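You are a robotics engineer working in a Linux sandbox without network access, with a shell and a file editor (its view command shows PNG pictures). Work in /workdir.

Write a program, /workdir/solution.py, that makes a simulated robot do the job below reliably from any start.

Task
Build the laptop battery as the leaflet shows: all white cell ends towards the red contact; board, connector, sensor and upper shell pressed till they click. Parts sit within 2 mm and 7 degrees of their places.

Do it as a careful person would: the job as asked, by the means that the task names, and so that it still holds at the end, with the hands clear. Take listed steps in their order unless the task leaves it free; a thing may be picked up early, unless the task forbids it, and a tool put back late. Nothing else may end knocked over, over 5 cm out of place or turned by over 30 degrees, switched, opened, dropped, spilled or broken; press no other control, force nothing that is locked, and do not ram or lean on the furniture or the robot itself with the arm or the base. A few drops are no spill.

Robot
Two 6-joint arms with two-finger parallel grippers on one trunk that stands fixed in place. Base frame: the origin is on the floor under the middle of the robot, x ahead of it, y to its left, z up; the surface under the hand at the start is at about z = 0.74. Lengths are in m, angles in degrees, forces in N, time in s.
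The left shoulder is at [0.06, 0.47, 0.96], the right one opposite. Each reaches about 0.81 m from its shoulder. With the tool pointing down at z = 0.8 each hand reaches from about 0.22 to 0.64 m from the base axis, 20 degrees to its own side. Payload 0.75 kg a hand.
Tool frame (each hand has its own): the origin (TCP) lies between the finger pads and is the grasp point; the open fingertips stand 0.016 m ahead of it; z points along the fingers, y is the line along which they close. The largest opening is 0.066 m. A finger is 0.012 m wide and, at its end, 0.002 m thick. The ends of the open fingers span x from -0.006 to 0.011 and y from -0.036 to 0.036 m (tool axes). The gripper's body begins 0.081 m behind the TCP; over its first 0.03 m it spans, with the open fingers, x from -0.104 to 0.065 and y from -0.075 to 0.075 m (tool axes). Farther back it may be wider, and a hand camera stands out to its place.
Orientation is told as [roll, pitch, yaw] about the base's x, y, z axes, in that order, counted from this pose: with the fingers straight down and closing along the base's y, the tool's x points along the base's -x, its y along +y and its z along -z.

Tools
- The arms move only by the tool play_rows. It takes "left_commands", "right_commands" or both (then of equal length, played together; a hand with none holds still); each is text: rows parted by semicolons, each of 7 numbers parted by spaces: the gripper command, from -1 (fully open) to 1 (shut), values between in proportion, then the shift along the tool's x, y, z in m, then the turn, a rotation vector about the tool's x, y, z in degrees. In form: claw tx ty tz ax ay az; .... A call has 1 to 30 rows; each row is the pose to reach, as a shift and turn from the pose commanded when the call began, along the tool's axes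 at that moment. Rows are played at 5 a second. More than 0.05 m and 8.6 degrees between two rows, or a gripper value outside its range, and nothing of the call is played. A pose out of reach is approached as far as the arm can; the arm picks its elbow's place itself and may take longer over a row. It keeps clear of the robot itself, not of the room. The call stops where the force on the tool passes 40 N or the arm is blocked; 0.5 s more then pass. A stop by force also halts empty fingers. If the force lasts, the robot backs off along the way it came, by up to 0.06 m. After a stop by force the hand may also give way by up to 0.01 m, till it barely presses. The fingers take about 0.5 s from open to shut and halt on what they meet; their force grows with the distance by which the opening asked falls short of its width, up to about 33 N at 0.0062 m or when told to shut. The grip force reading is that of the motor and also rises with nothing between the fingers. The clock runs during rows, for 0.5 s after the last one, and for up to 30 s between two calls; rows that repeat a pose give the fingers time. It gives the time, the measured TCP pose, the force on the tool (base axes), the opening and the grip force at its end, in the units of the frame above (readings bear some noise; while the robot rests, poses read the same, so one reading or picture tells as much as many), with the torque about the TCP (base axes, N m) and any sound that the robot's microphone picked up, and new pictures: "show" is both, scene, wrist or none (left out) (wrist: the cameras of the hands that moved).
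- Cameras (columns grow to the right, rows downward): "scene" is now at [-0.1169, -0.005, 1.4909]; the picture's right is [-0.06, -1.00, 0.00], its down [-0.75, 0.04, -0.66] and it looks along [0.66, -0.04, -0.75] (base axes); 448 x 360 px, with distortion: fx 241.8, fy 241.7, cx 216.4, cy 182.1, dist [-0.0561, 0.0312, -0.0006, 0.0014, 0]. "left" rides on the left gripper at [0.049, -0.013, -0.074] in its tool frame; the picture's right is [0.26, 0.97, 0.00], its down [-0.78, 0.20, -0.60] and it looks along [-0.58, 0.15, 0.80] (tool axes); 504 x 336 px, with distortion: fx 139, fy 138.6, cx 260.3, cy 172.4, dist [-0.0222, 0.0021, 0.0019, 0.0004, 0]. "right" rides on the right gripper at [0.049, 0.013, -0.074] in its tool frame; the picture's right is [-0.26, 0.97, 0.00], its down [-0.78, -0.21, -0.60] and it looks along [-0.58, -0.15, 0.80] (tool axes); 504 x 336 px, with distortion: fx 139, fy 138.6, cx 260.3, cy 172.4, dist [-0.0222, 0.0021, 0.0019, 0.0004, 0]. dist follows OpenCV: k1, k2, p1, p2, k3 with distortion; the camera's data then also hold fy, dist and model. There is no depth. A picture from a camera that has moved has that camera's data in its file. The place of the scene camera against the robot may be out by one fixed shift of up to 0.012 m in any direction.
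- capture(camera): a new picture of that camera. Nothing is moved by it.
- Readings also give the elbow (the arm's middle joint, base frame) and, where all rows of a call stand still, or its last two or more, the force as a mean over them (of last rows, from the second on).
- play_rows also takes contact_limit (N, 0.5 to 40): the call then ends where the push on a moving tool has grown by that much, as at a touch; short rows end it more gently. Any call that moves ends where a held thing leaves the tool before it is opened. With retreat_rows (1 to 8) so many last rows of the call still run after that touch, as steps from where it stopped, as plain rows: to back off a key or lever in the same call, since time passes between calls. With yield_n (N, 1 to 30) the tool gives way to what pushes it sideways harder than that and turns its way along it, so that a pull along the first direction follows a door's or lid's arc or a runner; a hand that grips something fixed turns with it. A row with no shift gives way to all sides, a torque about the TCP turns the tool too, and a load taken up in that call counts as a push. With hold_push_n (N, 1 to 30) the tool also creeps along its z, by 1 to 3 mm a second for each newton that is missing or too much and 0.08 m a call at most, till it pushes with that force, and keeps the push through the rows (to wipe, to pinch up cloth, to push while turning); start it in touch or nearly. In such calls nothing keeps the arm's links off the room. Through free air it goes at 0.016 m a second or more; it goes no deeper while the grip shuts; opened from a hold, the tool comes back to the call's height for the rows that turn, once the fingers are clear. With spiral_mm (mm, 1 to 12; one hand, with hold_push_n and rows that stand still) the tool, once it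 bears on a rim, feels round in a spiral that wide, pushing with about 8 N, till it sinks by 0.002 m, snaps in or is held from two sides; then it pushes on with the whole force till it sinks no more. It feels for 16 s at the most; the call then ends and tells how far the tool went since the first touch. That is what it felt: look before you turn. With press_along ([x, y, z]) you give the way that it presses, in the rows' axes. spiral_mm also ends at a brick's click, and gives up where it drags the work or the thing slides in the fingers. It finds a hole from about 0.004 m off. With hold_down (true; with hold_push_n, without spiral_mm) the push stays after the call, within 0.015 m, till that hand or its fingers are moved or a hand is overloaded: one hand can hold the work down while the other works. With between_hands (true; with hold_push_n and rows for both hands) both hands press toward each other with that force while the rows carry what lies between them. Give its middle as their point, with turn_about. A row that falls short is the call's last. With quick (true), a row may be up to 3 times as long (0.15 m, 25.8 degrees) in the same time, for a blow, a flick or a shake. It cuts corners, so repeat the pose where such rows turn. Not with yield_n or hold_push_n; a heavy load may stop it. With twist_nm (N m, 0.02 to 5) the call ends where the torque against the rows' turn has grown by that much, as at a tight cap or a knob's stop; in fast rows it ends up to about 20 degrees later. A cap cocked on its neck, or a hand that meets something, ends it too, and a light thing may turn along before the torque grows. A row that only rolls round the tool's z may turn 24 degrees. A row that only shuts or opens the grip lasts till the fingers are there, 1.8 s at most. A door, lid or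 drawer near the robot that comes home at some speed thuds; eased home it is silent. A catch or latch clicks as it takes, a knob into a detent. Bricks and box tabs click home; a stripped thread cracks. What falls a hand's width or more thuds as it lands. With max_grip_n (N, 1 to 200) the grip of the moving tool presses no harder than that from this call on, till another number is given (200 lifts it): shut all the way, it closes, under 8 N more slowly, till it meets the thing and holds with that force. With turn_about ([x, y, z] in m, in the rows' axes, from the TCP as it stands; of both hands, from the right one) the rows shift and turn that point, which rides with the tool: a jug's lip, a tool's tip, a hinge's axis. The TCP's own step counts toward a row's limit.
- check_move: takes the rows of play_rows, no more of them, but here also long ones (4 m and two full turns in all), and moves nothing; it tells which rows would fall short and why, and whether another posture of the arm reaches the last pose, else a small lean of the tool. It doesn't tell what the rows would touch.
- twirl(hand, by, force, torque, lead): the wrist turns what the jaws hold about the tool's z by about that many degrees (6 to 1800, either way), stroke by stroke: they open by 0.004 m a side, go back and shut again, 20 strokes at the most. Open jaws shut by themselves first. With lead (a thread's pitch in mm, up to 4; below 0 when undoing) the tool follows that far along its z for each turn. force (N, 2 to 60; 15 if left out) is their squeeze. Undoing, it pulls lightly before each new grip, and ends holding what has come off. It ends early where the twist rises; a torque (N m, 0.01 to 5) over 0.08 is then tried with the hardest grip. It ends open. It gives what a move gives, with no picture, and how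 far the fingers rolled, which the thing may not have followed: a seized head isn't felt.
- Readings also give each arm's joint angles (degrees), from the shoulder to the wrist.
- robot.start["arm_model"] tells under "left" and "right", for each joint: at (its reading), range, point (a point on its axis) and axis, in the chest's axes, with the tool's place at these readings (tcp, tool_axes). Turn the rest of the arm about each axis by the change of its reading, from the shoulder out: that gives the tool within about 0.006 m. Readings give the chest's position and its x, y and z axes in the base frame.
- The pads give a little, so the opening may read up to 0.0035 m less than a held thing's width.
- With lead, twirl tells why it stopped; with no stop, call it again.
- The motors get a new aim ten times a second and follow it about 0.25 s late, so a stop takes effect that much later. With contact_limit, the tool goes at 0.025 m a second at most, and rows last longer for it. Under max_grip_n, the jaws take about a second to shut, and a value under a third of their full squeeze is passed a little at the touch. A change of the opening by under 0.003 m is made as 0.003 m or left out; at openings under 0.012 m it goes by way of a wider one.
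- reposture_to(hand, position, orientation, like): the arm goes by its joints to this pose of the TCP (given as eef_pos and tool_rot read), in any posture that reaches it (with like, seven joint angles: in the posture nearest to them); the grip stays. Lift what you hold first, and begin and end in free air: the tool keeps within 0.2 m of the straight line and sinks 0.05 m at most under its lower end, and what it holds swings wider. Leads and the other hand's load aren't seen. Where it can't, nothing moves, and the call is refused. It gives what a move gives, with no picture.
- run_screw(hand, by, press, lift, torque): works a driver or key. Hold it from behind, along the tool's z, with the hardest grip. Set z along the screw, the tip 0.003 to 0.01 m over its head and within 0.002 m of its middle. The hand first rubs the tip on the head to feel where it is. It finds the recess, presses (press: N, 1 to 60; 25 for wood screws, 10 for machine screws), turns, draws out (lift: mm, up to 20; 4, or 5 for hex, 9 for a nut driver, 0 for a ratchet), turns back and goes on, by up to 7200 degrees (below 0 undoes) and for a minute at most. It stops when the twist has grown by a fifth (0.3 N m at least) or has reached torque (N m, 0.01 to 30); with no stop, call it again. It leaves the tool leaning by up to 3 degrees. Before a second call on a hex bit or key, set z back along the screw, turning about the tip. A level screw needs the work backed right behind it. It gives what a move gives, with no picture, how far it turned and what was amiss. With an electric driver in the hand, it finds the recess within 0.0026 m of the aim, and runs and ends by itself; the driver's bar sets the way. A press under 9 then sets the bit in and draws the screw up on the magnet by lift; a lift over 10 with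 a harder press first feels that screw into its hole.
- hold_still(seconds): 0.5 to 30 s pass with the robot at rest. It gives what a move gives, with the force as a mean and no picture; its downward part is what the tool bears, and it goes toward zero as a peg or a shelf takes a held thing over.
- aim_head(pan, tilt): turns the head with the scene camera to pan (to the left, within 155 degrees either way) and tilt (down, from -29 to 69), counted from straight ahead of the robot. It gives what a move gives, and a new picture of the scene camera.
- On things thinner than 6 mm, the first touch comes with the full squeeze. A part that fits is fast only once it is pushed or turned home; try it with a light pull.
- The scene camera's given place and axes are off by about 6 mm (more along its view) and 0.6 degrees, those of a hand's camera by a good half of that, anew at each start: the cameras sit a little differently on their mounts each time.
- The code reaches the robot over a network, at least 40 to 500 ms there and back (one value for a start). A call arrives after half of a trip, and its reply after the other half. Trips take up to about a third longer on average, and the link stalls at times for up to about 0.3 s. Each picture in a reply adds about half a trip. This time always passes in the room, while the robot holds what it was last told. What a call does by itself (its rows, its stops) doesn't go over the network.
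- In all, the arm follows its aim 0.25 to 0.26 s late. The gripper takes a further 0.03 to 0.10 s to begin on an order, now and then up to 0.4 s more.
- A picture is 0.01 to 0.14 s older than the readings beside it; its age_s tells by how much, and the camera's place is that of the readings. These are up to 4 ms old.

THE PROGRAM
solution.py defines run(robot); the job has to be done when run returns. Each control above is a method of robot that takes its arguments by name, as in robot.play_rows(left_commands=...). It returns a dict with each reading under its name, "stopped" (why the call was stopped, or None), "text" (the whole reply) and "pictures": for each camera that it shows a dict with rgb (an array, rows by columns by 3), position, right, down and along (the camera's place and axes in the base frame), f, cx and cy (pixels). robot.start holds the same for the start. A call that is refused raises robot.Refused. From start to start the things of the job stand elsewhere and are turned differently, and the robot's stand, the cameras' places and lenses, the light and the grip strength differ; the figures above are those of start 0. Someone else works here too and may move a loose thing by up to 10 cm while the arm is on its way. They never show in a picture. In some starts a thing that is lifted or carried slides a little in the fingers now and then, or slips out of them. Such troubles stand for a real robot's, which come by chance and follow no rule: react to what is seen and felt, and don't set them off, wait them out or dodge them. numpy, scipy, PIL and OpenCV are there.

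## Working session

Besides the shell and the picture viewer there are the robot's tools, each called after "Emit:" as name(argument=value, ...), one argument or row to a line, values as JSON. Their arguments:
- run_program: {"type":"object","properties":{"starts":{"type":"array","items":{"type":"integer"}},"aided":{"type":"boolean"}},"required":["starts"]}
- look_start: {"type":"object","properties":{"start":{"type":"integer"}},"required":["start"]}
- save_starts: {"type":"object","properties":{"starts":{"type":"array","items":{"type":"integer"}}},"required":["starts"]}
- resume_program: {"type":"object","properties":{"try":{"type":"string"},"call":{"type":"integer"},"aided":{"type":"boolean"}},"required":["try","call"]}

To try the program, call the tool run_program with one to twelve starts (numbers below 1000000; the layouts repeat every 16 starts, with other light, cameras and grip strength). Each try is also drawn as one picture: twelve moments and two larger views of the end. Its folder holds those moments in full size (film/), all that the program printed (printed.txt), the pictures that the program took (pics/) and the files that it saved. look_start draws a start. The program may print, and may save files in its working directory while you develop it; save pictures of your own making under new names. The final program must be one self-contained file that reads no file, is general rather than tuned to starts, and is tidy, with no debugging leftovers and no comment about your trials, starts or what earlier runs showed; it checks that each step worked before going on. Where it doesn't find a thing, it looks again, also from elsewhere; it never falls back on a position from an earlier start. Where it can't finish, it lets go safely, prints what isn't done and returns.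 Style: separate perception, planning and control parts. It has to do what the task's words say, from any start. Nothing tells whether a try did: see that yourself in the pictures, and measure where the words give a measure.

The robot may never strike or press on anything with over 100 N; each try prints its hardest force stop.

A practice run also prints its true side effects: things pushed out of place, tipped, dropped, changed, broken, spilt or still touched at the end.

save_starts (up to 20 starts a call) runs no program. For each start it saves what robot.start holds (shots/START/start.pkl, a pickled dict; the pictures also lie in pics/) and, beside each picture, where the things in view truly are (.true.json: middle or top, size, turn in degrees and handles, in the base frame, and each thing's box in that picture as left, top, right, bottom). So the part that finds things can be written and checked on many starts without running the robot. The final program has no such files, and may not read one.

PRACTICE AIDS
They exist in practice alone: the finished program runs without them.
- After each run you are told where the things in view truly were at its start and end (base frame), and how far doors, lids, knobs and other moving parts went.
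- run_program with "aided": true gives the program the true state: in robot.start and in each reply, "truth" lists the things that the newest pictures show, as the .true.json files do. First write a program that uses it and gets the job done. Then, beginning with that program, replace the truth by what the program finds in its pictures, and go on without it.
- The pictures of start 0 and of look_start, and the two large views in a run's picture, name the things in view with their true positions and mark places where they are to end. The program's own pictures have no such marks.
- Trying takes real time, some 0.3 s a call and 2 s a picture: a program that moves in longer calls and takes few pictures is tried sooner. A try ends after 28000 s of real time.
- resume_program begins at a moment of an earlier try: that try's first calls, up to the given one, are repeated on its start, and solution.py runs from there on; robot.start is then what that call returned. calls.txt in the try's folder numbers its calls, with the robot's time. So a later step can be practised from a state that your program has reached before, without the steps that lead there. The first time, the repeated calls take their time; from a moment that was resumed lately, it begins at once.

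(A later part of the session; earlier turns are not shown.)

```bash
cd /workdir; cat src/j_job.py; cat src/h_handle.py
```

```text
# ======================================================================================
# The job
# ======================================================================================

class Job:
    """Takes the steps of the leaflet in their order, each till its part is seen in place."""

    MOVES, SEARCHES, DEAR = 24, 4, 12.0

    def __init__(self, robot):
        self.rig = Rig(robot)
        self.bench, self.planner, self.hands = self.rig.bench, self.rig.planner, Fitter(self.rig)
        self.steps = [(kind, place) for kind in KINDS for place in kind.places]

    def done(self, place):
        return any(part.place is place for part in self.bench.parts)

    def loose(self, kind):
        return [part for part in self.bench.parts if part.kind is kind and part.place is None]

    def fill(self, kind, place):
        searches = pulls = 0
        self.rig.ear.clicked = False
        for _ in range(self.MOVES):
            trace_move(self)  #dev
            try:
                parts = self.loose(kind)
                held = [part for part in parts if part.holder]
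                started = [part for part in parts if not part.holder and self.hands.is_started(part, place)]
                if not parts:
                    searches += 1
                    if searches > self.SEARCHES:
                        return
                    self.rig.search(kind, searches > 1)
                elif started:
                    self.hands.press_home(started[0], place)
                else:
                    near = [part for part in parts if np.abs(self.bench.offset(part, place)).max() < 40]
                    plans = [(*self.planner.holds(part, place), part) for part in held or near or parts]
                    cost, series, part = min(plans, key=lambda plan: plan[0])
                    note("plan", kind.name, "%.1f" % cost, series and [(g.arm.side, g.in_air) for g in series], part.pose[:3, 3])  #dev
                    awkward = (cost > self.DEAR or part.tries > 3) and kind is not CELL and not self.bench.in_shell(part)
                    if not held and (series is None or awkward and pulls < 3):
                        pulls += 1
                        self.hands.pull_nearer(part)
                    else:
                        self.advance(part, place, series)
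            except Trouble as trouble:
                note("TROUBLE", trouble)  #dev
                self.recover()
            if self.done(place):
                return

    def advance(self, part, place, series):
        if not part.holder:
            self.hands.pick(part, series[0])
        elif series is None:
            self.hands.set_down(part)
        elif len(series) == 1:
            self.hands.put_in(part, place)
        elif series[1].in_air:
            self.hands.hand_over(part, *series[:2])
        else:
            self.hands.set_down(part, series[1])

    def recover(self):
        """After trouble: notice what has been dropped, and get the hands clear of things, empty ones first."""
        for part in [part for part in self.bench.parts if part.holder and part.dropped]:
            self.bench.lose(part)
        holders = [part.holder for part in self.bench.parts]
        for arm in sorted(self.rig.arms, key=lambda arm: arm in holders):
            try:
                if arm in holders:
                    arm.move(shift(0, 0, 20) @ arm.tool, 5, free=False)
                elif distance(arm.tool, self.rig.parked(arm))[0] > 40:
                    arm.grip(min(arm.gap + 8, OPEN) if arm.gap > SHUT and arm.opening == 0 else arm.opening)
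                    arm.move(drawn_back(arm.tool, 40), 8, free=False)
            except Trouble:
                pass

    def mend(self):
        """If a catch has been heard to let go, press again on the parts that have one, the nearest first."""
        ear, parts = self.rig.ear, [part for part in self.bench.parts if part.kind.catch and part.place is not None]
        spots = [(part, along) for part in parts for along in ((0, -30, 30) if part.kind is BOARD else (0,))]
        spots.sort(key=lambda spot: np.linalg.norm(apply(spot[0].lying, spot[1] * Y) - ear.popped_at))
        for part, along in spots:
            if ear.caught < len(parts):
                note("MEND", part.kind.name, along)  #dev
                ear.clicked = False
                try:
                    self.hands.press_on(part, along)
                except Trouble:
                    self.recover()
                self.bench.seat_part(part, part.place)
        ear.caught = len(parts)

    def work(self):
        """Before the upper shell hides them, it is seen that all the parts are still in their places."""
        self.rig.get_ready()
        for _ in range(3):
            self.take_steps(self.steps[:-1])
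            if self.bench.count_seated(self.rig.look_at_shell()):
                return self.take_steps(self.steps[-1:])
        raise Trouble("the parts do not stay in their places")

    def take_steps(self, steps):
        for kind, place in steps:
            if not self.done(place):
                trace_step(self, kind, place)  #dev
                self.fill(kind, place)
                if not self.done(place):
                    raise Trouble("the %s could not be fitted" % kind.name)
                self.mend()

    def clear_away(self):
        """Set down what is still held, and take the hands away."""
        for _ in range(3):
            try:
                for part in [part for part in self.bench.parts if part.holder]:
                    self.hands.set_down(part)
                for arm in self.rig.arms:
                    self.rig.park(arm)
                return
            except Trouble:
                self.recover()


def run(robot):
    job = Job(robot)
    trace_start(job)  #dev
    try:
        job.work()
    except Trouble as trouble:
        print("Stopped: %s." % trouble)
    job.clear_away()
    left = [kind.name for kind, place in job.steps if not job.done(place)]
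    print("Not done: %s." % ", ".join(left) if left else "The battery is built.")
    trace_end()  #dev
# ======================================================================================
# Control: looking round, and handling parts
# ======================================================================================

class Rig:
    """Both arms and the bench, with the moves through free air and the looks at the table."""

    def __init__(self, robot):
        self.robot, self.bench, self.ear = robot, Bench(), Ear()
        self.arms = [Arm(robot, side, self.ear) for side in ("left", "right")]
        self.arms[1].other, self.arms[0].other = self.arms
        self.planner = Planner(self.bench, self.arms)

    def travel(self, arm, goal, **how):
        return arm.run(self.planner.route(arm, goal), **how)

    @staticmethod
    def parked(arm):
        return pointing([300, 380 * arm.sign, 1000], -30 * arm.sign)

    def park(self, arm):
        if distance(arm.tool, self.parked(arm))[0] > 40:
            self.travel(arm, self.parked(arm))

    def make_way(self, arm):
        self.park(arm.other)

    def scene(self):
        return View(self.robot.capture(camera="scene")["pictures"]["scene"])

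    def get_ready(self):
        """Find the lower shell, learn how the hands and their cameras truly sit, and find the parts."""
        bench = self.bench
        for arm in self.arms:
            self.park(arm)
        scene = self.scene()
        score, bench.shell = find_shell(scene)
        for pan in 0, 25, -25:
            if score < 0.6:
                scene = View(self.robot.aim_head(pan=pan, tilt=52)["pictures"]["scene"])
                score, bench.shell = find_shell(scene)
        if score < 0.6:
            raise Trouble("the lower shell is not to be seen")
        scene.rgb *= table_gain(scene, bench.shell)
        views = []
        for arm in self.arms:
            wide = self.look_over(arm)
            arm.gain = np.median([table_gain(view, bench.shell) for view in wide], 0)
            for view in wide:
                view.rgb *= arm.gain
            views += wide + self.calibrate(arm)
            self.park(arm)
        bench.take_stock([view.arm.place(view) for view in views] + [scene], KINDS, True)

    def look_over(self, arm):
        spots = (320, 400), (480, 400), (470, 170), (320, 90)
        return [self.travel(arm, pointing([x, y * arm.sign, 950]), show=True) for x, y in spots]

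    def calibrate(self, arm):
        views = []
        for seed in range(3):
            fresh = []
            for goal, opening in zip(self.planner.sights(arm, seed), (OPEN, OPEN, 36, OPEN, 36)):
                arm.opening = opening
                fresh.append(self.travel(arm, goal, show=True))
            calibrate_camera(arm, fresh[:4])
            views = fresh + views
            if self.bench.calibrate(arm, views) < 0.25:
                note("calibrated", arm.side, arm.calibration.x[:15])  #dev
                return views
        raise Trouble("the %s hand's camera does not make out the lower shell" % arm.side)

    def search(self, kind, everywhere):
        """Look closely where a part was last seen and, if need be, over the whole table."""
        bench, views, spots = self.bench, [], self.bench.last_seen.get(kind, [])[:1]
        for arm in self.arms:
            goals = [goal for spot in spots for goal in self.planner.closer_sights(arm, spot)]
            if goals or everywhere or not spots:
                self.make_way(arm)
                arm.opening = OPEN
                views += [self.travel(arm, goal, show=True) for goal in goals]
                views += self.look_over(arm) if everywhere or not spots else []
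                self.park(arm)
        scene = self.scene()
        scene.rgb *= table_gain(scene, bench.shell)
        bench.take_stock(views + [scene], [kind], not everywhere and not spots)

    def look_at_shell(self):
        """Pictures of the whole lower shell from close by."""
        arm, views = self.arms[0 if self.bench.shell[1, 3] > 0 else 1], []
        self.make_way(arm)
        arm.opening = OPEN
        for goal in self.planner.sights(arm, 0)[1:4]:
            views.append(self.travel(arm, goal, show=True))
            self.bench.register(views[-1])
        return views


class Handler:
    """Picks parts up, passes them on and sets them down. A step ends early, with nothing amiss,
    where a closer look shows that it has to be planned anew."""

    ROUGH, NEAR = np.array([6, 6, 4, 5, 5, 7.0]), np.array([2, 2, 2, 1.5, 1.5, 2])
    SLIPPED = np.array([1.5, 0.3, 1.0, 2, 3.5, 1.2])

    def __init__(self, rig):
        self.rig, self.bench, self.planner = rig, rig.bench, rig.planner

    def watch(self, part, view, spread=SLIPPED):
        """See that a part is still in the hand, and how."""
        if part.dropped:
            raise Trouble("the %s has slipped out" % part.kind.name)
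        self.bench.locate_held(part, view, spread)

    def sight(self, part, views, spread):
        if not self.bench.locate(part, views, spread):
            self.bench.lose(part)
            raise Trouble("the %s is not where it was seen" % part.kind.name)

    def close_on(self, part, grasp):
        """The last of the way to a part, and the grip."""
        arm, goal = grasp.arm, part.lying @ grasp.tool
        part.tries, part.shaky = part.tries + 1, True
        arm.settle(drawn_back(goal, 11), 1.0)
        arm.move(goal, 5, free=False)
        arm.settle(goal, 1.2, tries=2, free=False)
        miss = arm.miss(goal)
        note("at the grasp", arm.side, miss)  #dev
        if np.linalg.norm(miss) > 4.5:
            arm.mishaps += [goal] if np.linalg.norm(miss) > 8 and not part.holder else []
            raise Trouble("the fingers do not get to the %s" % part.kind.name)
        if miss[2] < -0.8 and not part.holder:
            arm.relax()
        arm.grip(0, 5)
        note("gap %.1f of %.1f" % (arm.gap, grasp.width))  #dev
        if not max(0.45 * grasp.width, grasp.width - 4) < arm.gap < grasp.width + 0.5:
            raise Trouble("the fingers have not got the %s" % part.kind.name)
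        part.grasped(arm, grasp.width)

    def look_for_pins(self, part, arm):
        """Look at the connector from the side till it is plain which edge has the pins."""
        for goal in self.planner.side_sights(arm, part):
            if part.undecided:
                arm.opening = OPEN
                self.sight(part, [self.rig.travel(arm, goal, show=True)], self.ROUGH)

    def come_to(self, part, grasp):
        """Bring the open fingers up to a part, and tell whether the grasp still fits it."""
        arm, planned = grasp.arm, part.lying
        if part.kind is CONNECTOR and part.undecided:
            self.look_for_pins(part, arm)
            if distance(planned, part.lying)[1] > 25:
                return False
        arm.opening = max(spread_for(grasp.width), 30)
        views = [self.rig.travel(arm, drawn_back(part.lying @ grasp.tool, 45), show=True)]
        self.sight(part, views, self.ROUGH)
        tips = apply(part.lying @ grasp.tool, finger_cloud(arm.opening))
        for other in self.bench.parts:
            if other is not part and other.place is None and clearance(tips, [(other.kind.solid, other.lying)]) < 8:
                self.bench.locate(other, views, self.ROUGH / 2)
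        if distance(planned, part.lying)[1] > 25 or np.isinf(
                self.planner.stand_cost(arm, part.lying @ grasp.tool[None], spread_for(grasp.width), part, 0.3)[0]):
            return False
        arm.opening, planned = spread_for(grasp.width), part.lying
        views.append(arm.move(drawn_back(planned @ grasp.tool, 15), 15, show=True))
        self.sight(part, views, self.NEAR)
        return distance(planned, part.lying)[1] < 25

    def pick(self, part, grasp):
        if part.tries > 4:
            self.bench.lose(part)
            raise Trouble("the %s cannot be picked up" % part.kind.name)
        part.tries += 1
        self.planner.tried.append(part.lying @ grasp.tool)
        self.rig.make_way(grasp.arm)
        if self.come_to(part, grasp):
            self.close_on(part, grasp)
        self.planner.tried.pop()
        if part.holder:
            self.watch(part, grasp.arm.move(shift(0, 0, 24) @ grasp.arm.tool, 8, show=True))

    def hand_over(self, part, giving, taking):
        giver, taker, planned = giving.arm, taking.arm, part.in_hand
        self.rig.park(taker)
        self.watch(part, self.rig.travel(giver, self.planner.meeting(giving, taking) @ giving.tool, show=True))
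        if np.greater(distance(planned, part.in_hand), (3, 8)).any():
            return
        part.lying, taker.opening = part.pose, max(spread_for(taking.width), 30)
        self.rig.travel(taker, drawn_back(part.lying @ taking.tool, 70))
        views = []
        for way, spread in (38, [2.5, 3, 1, 1.5, 1.5, 1.5]), (13, [1.5, 1.5, 0.6, 1.2, 1.2, 1.2]):
            views.append(taker.move(drawn_back(part.lying @ taking.tool, way), 15, show=True))
            self.bench.locate_offered(part, views, spread)
            if distance(planned, part.in_hand)[1] > 45:
                return taker.move(drawn_back(taker.tool, 60))
            taker.opening = spread_for(taking.width)
        part.regrasps += 1
        self.close_on(part, taking)
        giver.grip(spread_for(giving.width))
        giver.move(drawn_back(giver.tool, 55), 12)
        self.rig.park(giver)
        self.watch(part, taker.grip(0, 0, show=True))

    def let_go(self, part):
        """Ease off without lifting, open the fingers, draw them off and see where the part stays."""
        arm = part.holder
        if part.kind is CELL:
            arm.relax()
        else:
            arm.bear(arm.tool, -1.5 * Z, 1)
        part.released()
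        arm.grip(loosened(part.kind, part.width))
        arm.move(drawn_back(arm.tool, 12), 4, free=False)
        arm.opening = max(arm.opening, 30)
        return arm.move(drawn_back(arm.tool, 16), 8, show=True)

    def set_down(self, part, taking=None):
        arm = part.holder
        spot = self.planner.stopover(part, Grasp(arm, inv(part.in_hand), part.width), taking)[1]
        if spot is None:
            raise Trouble("there is no room for the %s" % part.kind.name)
        self.rig.make_way(arm)
        self.watch(part, self.rig.travel(arm, shift(0, 0, 22) @ spot @ inv(part.in_hand), show=True))
        spot = min((spot @ twin for twin in part.kind.twins), key=lambda T: distance(T, part.pose)[1])
        arm.move(shift(0, 0, 4) @ spot @ inv(part.in_hand), 8)
        arm.bear(spot @ inv(part.in_hand), -2.5 * Z, 4)
        part.regrasps += 1
        self.sight(part, [self.let_go(part)], self.NEAR)

    def touch(self, arm, tool):
        """Bring shut fingertips down on something, and give the pose in which they bear on it."""
        arm.settle(shift(0, 0, 7) @ tool, 1.0)
        for depth in 1.5, 4, 7:
            arm.move(shift(0, 0, -depth) @ tool, 3, free=False)
            if arm.miss(shift(0, 0, -depth) @ tool)[2] < -1.2:
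                break
        return arm.tool

    def lift_off(self, arm):
        arm.relax()
        arm.move(shift(0, 0, 14) @ arm.tool, 5, free=False)
        arm.opening = 36
        return arm.move(drawn_back(arm.tool, 20), 10, show=True)

    def pull_nearer(self, part):
        """Hook the fingertips behind a part that is too far away to be gripped, and draw it nearer."""
        plan = self.planner.pull(part)
        if not plan:
            self.bench.lose(part)
            raise Trouble("the %s is out of reach" % part.kind.name)
        arm, tool, way, moved = plan
        note("pull", arm.side, tool[:3, 3], tool[:3, 2], way)  #dev
        self.rig.make_way(arm)
        planned, arm.opening = part.lying, 36
        self.sight(part, [self.rig.travel(arm, drawn_back(shift(0, 0, 12) @ tool, 35), show=True)], self.ROUGH)
        if np.greater(distance(planned, part.lying), (8, 10)).any():
            return
        tool, arm.opening = part.lying @ inv(planned) @ tool, 0
        arm.move(shift(0, 0, 12) @ tool, 12)
        arm.settle(shift(0, 0, 9) @ tool, 1.5)
        arm.move(shift(0, 0, -3) @ tool, 3, free=False)
        arm.bear(shift(way - 4 * Z) @ tool, unit(way) - 0.5 * Z, 18)
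        note("pulled", arm.miss(shift(way) @ tool))  #dev
        part.lying, part.tries = moved, 0
        arm.move(shift(-4 * unit(way)) @ arm.tool, 2, free=False)
        self.sight(part, [self.lift_off(arm)], 1.5 * self.ROUGH)
```

```bash
cd /workdir; cat src/i_fit.py; cat src/g_arm.py
```

```text
# ======================================================================================
# Control: putting parts into the lower shell
# ======================================================================================

class Fitter(Handler):
    """The joints are too soft and sticky to hit a slot exactly. So one corner of a part goes in
    first, with room to spare, and is then pushed against the slot's end, which guides the rest."""

    SPARE = 2.5
    AIMS = (0, 0), (0, 1), (0.6, 0), (-0.6, 1.5), (0, 3), (1.2, 1), (-1.2, 1), (0, -1), (0.6, 2.5), (-0.6, 0)

    def check(self, part, view, carried=False):
        """See how the hand stands to the shell, and the part to the hand."""
        self.bench.register(view)
        self.watch(part, view, self.SLIPPED * (1 if carried else part.kind.plain))

    def snapped(self, part):
        return part.kind.catch > 0 and self.rig.ear.clicked

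    def put_in(self, part, place):
        kind = part.kind
        self.rig.make_way(part.holder)
        _, spin, entry = self.planner.entry(part, place)
        part.reframe(spin)
        try:
            if not (self.fold_on if kind is LID else self.lead_in)(part, entry):
                return
        except Trouble:
            if not self.snapped(part):
                raise
        view = self.let_go(part)
        if kind is not LID:
            part.lying = self.bench.seat(place) @ shift(0, 0, 1 + kind.catch / 2)
        if kind is CONNECTOR and not self.snapped(part):
            part.doubt()
        self.review(part, place, view)

    def carry(self, part, tool, slip):
        """Bring a part over the shell, and tell whether it is still held as it was."""
        planned = part.in_hand
        self.check(part, self.rig.travel(part.holder, tool, show=True), True)
        return np.less(distance(planned, part.in_hand), (slip, 8)).all()

    def lead_in(self, part, entry):
        """Bring a part into its slot and, if it is held near its middle, press it home.
        False if that has to be planned anew."""
        arm, kind = part.holder, part.kind

        def tool(*where, **how):
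            return entry.pose(*where, **how) @ inv(part.in_hand)

        if not self.carry(part, tool(kind.mouth + 20, 1, self.SPARE), 3):
            return False
        part.twins, part.evidence = part.twins[:1], part.evidence[:1]
        if kind in (CONNECTOR, SENSOR):
            self.feel_height(part, entry, tool)
        for across, back in self.AIMS:
            if self.lead_toe(part, entry, tool, across, self.SPARE + back) and self.lower_heel(part, entry, tool):
                arm.bear(entry.last @ inv(part.in_hand), 0.4 * entry.ahead, 3)
                note("level", entry.state(part.pose))  #dev
                if kind is CELL or self.work_down(part, entry, tool):
                    break
            if self.snapped(part):
                break
            self.draw_out(part, entry)
        else:
            self.planner.tried.append(arm.tool)
            raise Trouble("the %s does not find its slot" % kind.name)
        for room in 3.5, 5.0:
            if kind.catch and not self.snapped(part) and abs(part.grip) < 20:
                self.grip_higher(part, entry, room)
                self.press(part, arm, -self.bench.shell[:3, 0])
        return True

    def grip_higher(self, part, entry, room):
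        """Shift the fingers up on a part that stands in its slot, so that they stay clear of the rim as it goes home."""
        arm, tips = part.holder, apply(entry.seat @ inv(part.in_hand), finger_cloud(part.width))
        rise = TABLE_Z + RIM + room - tips[:, 2].min()
        note("rise %.1f" % rise)  #dev
        if rise > 1:
            arm.relax()
            part.released()
            arm.grip(part.width + 5)
            goal = shift(rise * Z) @ arm.tool
            arm.move(goal, free=False)
            arm.settle(goal, (1.5, 1.5, 0.7), tries=2, free=False)
            arm.grip(0, 5)
            note("regripped gap %.1f" % arm.gap, arm.miss(goal))  #dev
            part.grasped(arm, part.width)

    def feel_height(self, part, entry, tool):
        """Stand a part on the wall beside its slot, clear of the contacts: that tells how far out the hand's height is."""
        arm, wall = part.holder, RIM - FLOOR
        beside = dict(across=-4.2, back=3.0 * entry.end * (1 if part.kind is CONNECTOR else -1))
        self.check(part, arm.move(tool(wall + 6, **beside), 4, show=True))
        arm.settle(tool(wall + 3.5, **beside), 0.9)
        arm.move(tool(wall - 5, **beside), 2.5, free=False)
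        error = np.mean(entry.state(part.pose)[:2]) - wall
        note("felt", entry.state(part.pose), "error %.1f" % error)  #dev
        arm.relax()
        arm.move(shift(0, 0, 4) @ arm.tool, 2, free=False)
        if abs(error) < 3.8:
            entry.seat = shift(error * Z) @ entry.seat

    def draw_out(self, part, entry):
        """Lift a part straight off its slot. If the light shell is seen to come along, lower it and lift in another way."""
        arm, rise = part.holder, RIM - FLOOR + 2.5 - min(entry.state(part.pose)[:2])
        arm.relax()
        start = arm.tool
        for yaw in (0, 2, -2) if rise > 1.5 and part.kind is not CELL else ():
            lifted = about(shift(part.pose[:3, 3]), [0, 0, rise, 0, 0, yaw]) @ start
            if not self.bench.shell_lifted(arm.bear(lifted, 0.2 * entry.aside, 4, show=True)):
                break
            note("CAME ALONG", yaw)  #dev
            arm.move(start, 2, free=False)

    def lead_toe(self, part, entry, tool, across, back):
        """Dip the toe, and tell whether it has gone into the slot."""
        arm, top = part.holder, max(part.kind.mouth, RIM - FLOOR)
        self.check(part, arm.move(tool(top + 5, 1, back, across), 4, show=True))
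        tolerance = 1.2 - 0.6 * np.abs(entry.aside)
        arm.settle(tool(top + 3, 1, back, across), tolerance, part.in_hand @ entry.toe)
        note("hover", entry.state(part.pose))  #dev
        arm.move(tool(entry.deep - 0.4, 1, back, across), 2.5, free=False)
        note("dip", entry.state(part.pose), "wanted %.1f" % entry.deep)  #dev
        return entry.state(part.pose).toe < (entry.deep + top) / 2

    def lower_heel(self, part, entry, tool):
        """Push the toe against the slot's end and let the heel down, if need be swinging it from side to side;
        tell whether it may have gone in. A tall part is pushed less, or it would turn in the fingers."""
        arm, kind = part.holder, part.kind
        ease = min(1, 9 / kind.half[2])
        for force, swings in (0.8, [0]), (1.6, [0, 1, -1]), (2.6, [0, 2, -2]):
            arm.bear(tool(entry.deep - 0.4, 1), ease * force * (entry.ahead - 0.7 * Z), 3)
            state = entry.state(part.pose)
            note("slide", state)  #dev
            if state.back < -4 or entry.strayed(part.pose):
                return False
            for swing in swings if state.back < 1.2 or force > 2.5 else ():
                yaw = entry.end * np.degrees(swing / 2 / kind.half[1])
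                arm.bear(tool(entry.low, entry.slant, 0, swing / 2, yaw),
                         ease * force * (entry.ahead - Z) + 0.3 * swing * entry.aside)
                note("heel", entry.state(part.pose))  #dev
                if entry.state(part.pose).heel < kind.mouth - 1.2:
                    return True
        return kind.catch > 0 and not entry.strayed(part.pose)

    def work_down(self, part, entry, tool):
        """Rock a part under a light push till it is down, and tell whether it is."""
        arm, kind, height = part.holder, part.kind, np.inf
        enough = (kind.catch + kind.mouth) / 2 if kind.catch else 3.2
        for amount in 0, 1, 1.8, 2.5:
            for along, across in ((1, 1), (-1, -1), (1, -1), (-1, 1)) if amount else ():
                push = amount * (0.5 * along * entry.ahead + 0.3 * across * entry.aside)
                arm.bear(tool(0, yaw=along * across * amount * 15 / kind.half[1]), push - 2.5 * Z, rest=0)
            self.check(part, arm.bear(tool(0), -2.5 * Z, show=True))
            note("down", entry.state(part.pose))  #dev
            before, height = height, max(entry.state(part.pose)[:2])
            if height < kind.catch + 1.2 or before - 0.4 < height < enough or self.snapped(part):
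                break
        return height < enough and not entry.strayed(part.pose)

    def press(self, part, arm, inward):
        """Press down harder and harder till a part clicks. A slight slant keeps the shell from tipping."""
        start = arm.tool
        for force in range(6, 27 if part.kind.catch else 9, 2):
            arm.bear(start, force * (0.08 * inward - Z), 1)
            note("press", force, "reads %.0f" % arm.force, -arm.miss(start))  #dev
            if self.snapped(part) or arm.force > 33 or np.linalg.norm(arm.miss(start)) > 7:
                break

    def review(self, part, place, view):
        """See whether a part that has been let go sits in its place. A click is proof of that."""
        bench, spread = self.bench, part.kind.plain * np.array([1, 1, 3, 3, 3, 1.5])
        bench.register(view)
        if self.snapped(part):
            return bench.seat_part(part, place)
        if part.kind is LID:
            part.lying = bench.seat(place) @ shift(0, 0, 2)
            seen = bench.locate(part, self.rig.look_at_shell(), self.ROUGH)
        else:
            seen = bench.locate(part, [view], spread)
        for goal in () if seen else self.planner.closer_sights(view.arm, part.lying[:3, 3]):
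            view = self.rig.travel(view.arm, goal, show=True)
            bench.register(view)
            seen = seen or bench.locate(part, [view], 2 * spread)
        offset = bench.offset(part, place)
        note("review", part.kind.name, offset.ravel(), seen)  #dev
        if not seen:
            bench.lose(part)
            raise Trouble("the %s is not in its place" % part.kind.name)
        if not part.kind.catch and max(np.abs(offset[:, :2]).max(), offset[:, 2].max()) < 3:
            bench.seat_part(part, place)

    def is_started(self, part, place):
        """Whether a loose part is in its slot, but not home, and pressing on it may help."""
        offset = self.bench.offset(part, place)
        return part.presses < 3 and np.abs(offset[:, :2]).max() < 2.5 and offset[:, 2].max() < part.kind.mouth - 1.0

    def press_home(self, part, place):
        """Press on the higher half of a part that is in its slot."""
        bench, heights = self.bench, self.bench.offset(part, place)[:, 2]
        part.presses += 1
        view = self.press_on(part, 0.5 * min(part.kind.half[1], 50) * np.clip(heights[1] - heights[0], -1, 1))
        part.lying = shift((bench.seat(place)[2, 3] - part.lying[2, 3]) / 2 * Z) @ part.lying
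        self.review(part, place, view)

    def press_on(self, part, along):
        """Press with the fingertips on top of a part, that far from its middle, and give a picture of it."""
        bench, across = self.bench, heading(part.lying[:3, 1]) - 90

        def point():
            return apply(part.lying, along * Y) + part.kind.half[2] * Z

        cost, arm, tool = self.planner.touch(part, [point() + 3 * Z], (across, across + 180))
        if np.isinf(cost):
            raise Trouble("the %s cannot be pressed" % part.kind.name)
        self.rig.make_way(arm)
        tool, arm.opening = shift(-point() - 3 * Z) @ tool, 36
        view = self.rig.travel(arm, drawn_back(shift(point()) @ tool, 25), show=True)
        bench.register(view)
        bench.locate(part, [view], self.NEAR / 2)
        arm.opening = 0
        self.touch(arm, shift(point()) @ tool)
        self.press(part, arm, -bench.shell[:3, 0])
        return self.lift_off(arm)

    def fold_on(self, lid, entry):
        """Hook a front corner of the upper shell over the lip, draw it up to the lip, and fold it down.
        It is pressed at once only if it is held near its middle. False if that has to be planned anew."""
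        arm, seat, end, central = lid.holder, entry.seat, 1 if lid.grip > 0 else -1, abs(lid.grip) < 62
        corners = LID.half * [(-1, end, -1), (-1, -end, -1), (1, end, -1), (1, -end, -1)]
        inward = seat[:3, 0] - end * seat[:3, 1]

        def tool(height, out=(0, 0), tilt=0.0, roll=0.0):
            tipped = about(shift(corners[0]), [0, 0, 0, -end * tilt, -roll, 0])
            return seat @ shift(-out[0], end * out[1], height) @ tipped @ inv(lid.in_hand)

        def state():
            return apply(inv(seat) @ lid.pose, corners) - corners

        if not self.carry(lid, tool(26, (65, 0)), 5):
            return False
        arm.move(tool(22), 15)
        arm.settle(tool(20, (0, 0), 0.7, 4), 1.0)
        arm.move(tool(6, (0.5, 0.5), 0.7, 4), 4)
        for count, out in enumerate([(1, 1), (1, 1), (2, 2), (0.3, 2), (2, 0.3)]):
            if count:
                arm.relax()
            arm.move(tool(4.5, out, 0.7, 4), 3, free=False)
            arm.settle(tool(4, out, 0.7, 4), 0.8)
            note("lid hover", state().ravel())  #dev
            arm.bear(tool(-1, out, 0.7, 4), -1.0 * Z, 3)
            note("lid corner", state().ravel())  #dev
            arm.bear(tool(0, (0, 0), 0.7, 4), 1.5 * inward - 1.5 * Z, 3)
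            note("lid drawn", state().ravel())  #dev
            arm.bear(tool(0, (0, 0), 0, 4), 1.5 * inward - 2 * Z, 2)
            note("lid edge", state().ravel())  #dev
            arm.bear(tool(0), 1.0 * inward - 3 * Z, 4)
            note("lid folded", state().ravel())  #dev
            self.check(lid, arm.bear(tool(0), -4 * Z, show=True))
            note("lid seen", state().ravel())  #dev
            level = state()[:, 2].max() < 5.5
            if central:
                self.press(lid, arm, 0 * X)
            note("lid pressed", state().ravel())  #dev
            if self.snapped(lid) or level and (count > 1 or not central):
                break
        return True
# ======================================================================================
# Control of one arm
# ======================================================================================

class Trouble(Exception):
    """A step did not go as planned."""


class Ear:
    """A catch snaps as it takes and pops as it lets go. Counts those that hold."""

    def __init__(self):
        self.caught, self.clicked, self.popped_at = 0, False, np.zeros(3)

    def hear(self, text, spot):
        for sound in re.findall("snap|click|pop", " ".join(re.findall("heard.*", text))):
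            self.clicked = sound != "pop"
            self.caught += 1 if self.clicked else -1
            self.popped_at = self.popped_at if self.clicked else spot


class Arm:
    """Moves one arm so that its tool truly gets where it is wanted, and takes its pictures."""

    def __init__(self, robot, side, ear):
        self.robot, self.ear, self.side, self.sign = robot, ear, side, 1 if side == "left" else -1
        shoulder = np.add(robot.start["chest position"], robot.start["arm_model"][side]["point"][1])
        self.chain = Chain(1000 * shoulder)
        self.calibration, self.lag = Calibration(self.chain), Lag()
        self.way, self.opening, self.command = np.zeros(6), OPEN, None
        self.gain, self.mishaps, self.other = 1.0, [], None
        self.read(robot.start)
        self.mount = inv(self.told) @ View(robot.start["pictures"][side]).told

    def read(self, reply):
        turned = Rotation.from_euler("xyz", reply[self.side + "_tool_rot"], degrees=True).as_matrix()
        self.told = pose(turned, 1000 * np.array(reply[self.side + "_eef_pos"])) @ DOWN
        self.q = self.chain.inverse(self.told)
        self.gap = 1000 * reply[self.side + "_finger_gap"]
        self.force = np.linalg.norm(reply[self.side + "_wrist_force"])
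        self.calibration.move_to(self.q)
        self.ear.hear(reply["text"], self.told[:3, 3])
        self.reply = reply

    @property
    def tool(self):
        return self.calibration.tool(self.q)

    def solids(self):
        return fingers(self.tool, self.gap) + [(BODY, self.tool)]

    def anchor(self):
        """Rows count from the commanded pose, which is known only after a move to a given pose."""
        for _ in range(4):
            command = self.chain.forward(self.chain.limited(self.q + self.lag.expected(self.q, np.zeros(6))))
            angles = Rotation.from_matrix((command @ DOWN)[:3, :3]).as_euler("xyz", degrees=True)
            try:
                self.read(self.robot.reposture_to(hand=self.side, position=command[:3, 3] / 1000, orientation=angles,
                                                  like=self.reply[self.side + "_joint angles"]))
                self.command, self.way = command, np.zeros(6)
                return
            except self.robot.Refused:
                note("ANCHOR REFUSED")  #dev
                self.play([shift((10, 0, 12) @ self.told[:3, :3])])
        raise Trouble("the %s arm cannot get free" % self.side)

    def play(self, steps, **extra):
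        rows = ";".join("%.4f %.6f %.6f %.6f %.4f %.4f %.4f" % (1 - 2 * self.opening / OPEN, *v[:3] / 1000, *v[3:])
                        for v in map(to_vector, steps))
        try:
            self.read(self.robot.play_rows(**{self.side + "_commands": rows}, **extra))
        except self.robot.Refused as refusal:
            raise Trouble("a move of the %s arm was refused: %s" % (self.side, refusal))

    def commands(self, postures):
        """Commanded poses, near enough to each other, that make up for sag and friction."""
        poses, last = [self.command], self.q
        for q in postures:
            self.way = np.where(abs(q - last) > 0.04, np.sign(q - last), self.way)
            goal = self.chain.limited(q + self.lag.expected(q, self.way))
            poses += between(poses[-1], self.chain.forward(goal), 48, 8.4)
            last = q
        return poses[1:]

    def run(self, postures, rest=1, free=True, show=False):
        """Pass through joint postures. In free air, the rest of the lag is learnt."""
        if self.command is None:
            self.anchor()
        start, poses = self.q, self.commands(postures)
        poses += [poses[-1] if poses else self.command] * (rest + show)
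        while poses:
            now, poses = poses[:20], poses[20:]
            self.play(inv(self.command) @ now, **{"show": "wrist"} if show and not poses else {})
            self.command = now[-1]
            trace_call(self, free)  #dev
            stopped = self.reply["stopped"]
            if stopped:
                self.other.command, self.other.gap = None, 1000 * self.reply[self.other.side + "_finger_gap"]
            if stopped or "out of reach" in self.reply["text"]:
                self.command, free = None, False
                if len(postures) and (stopped or poses or distance(self.told, now[-1])[0] > 25):
                    self.mishaps.append(self.tool)
                    raise Trouble("the %s arm was stopped" % self.side)
        if free and len(postures):
            self.lag.learn(self.q, self.way, self.chain.inverse(self.command) - self.q, abs(self.q - start).max())
        return self.view() if show else None

    def view(self):
        picture = self.reply["pictures"].get(self.side) or self.robot.capture(camera=self.side)["pictures"][self.side]
        view = View(picture, self.gain)
        view.arm, view.q, view.gap = self, self.q, self.gap
        trace_view(view)  #dev
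        return self.place(view)

    def place(self, view):
        """Give one of this arm's pictures its pose, by what is now known of the arm."""
        self.calibration.move_to(view.q)
        view.tool = self.calibration.tool(view.q)
        view.pose = view.tool @ self.mount
        return view

    def move(self, goal, step=30.0, **how):
        return self.run(self.calibration.posture(np.array(between(self.tool, goal, step))), **how)

    def bear(self, goal, force, rows=2, **how):
        """Aim for a pose and, as far as something is in the way, push on it with a force."""
        q = self.calibration.posture(goal)
        start = self.q if self.command is None else self.chain.inverse(self.command) - self.lag.expected(self.q, self.way)
        end = q + self.chain.give(q, force)
        return self.run(start + np.linspace(0, 1, rows + 1)[1:, None] * (end - start), free=False, **how)

    def relax(self):
        """Stay in place and push on nothing."""
        self.way = np.zeros(6)
        self.run([self.q], free=False)

    def miss(self, goal, point=TIP):
        """From where a point of the tool is to where it would be at the goal."""
        return (goal @ point)[:3, 3] - (self.tool @ point)[:3, 3]

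    def settle(self, goal, tolerance=0.8, point=TIP, tries=4, free=True):
        """The joints stick and slip, so a pose is approached again until it is met."""
        for _ in range(tries):
            if np.linalg.norm(self.miss(goal, point) / tolerance) < 1:
                return
            self.move(goal, free=free)

    def grip(self, opening, rest=3, show=False):
        self.opening = opening
        return self.run([], rest, show=show)
```

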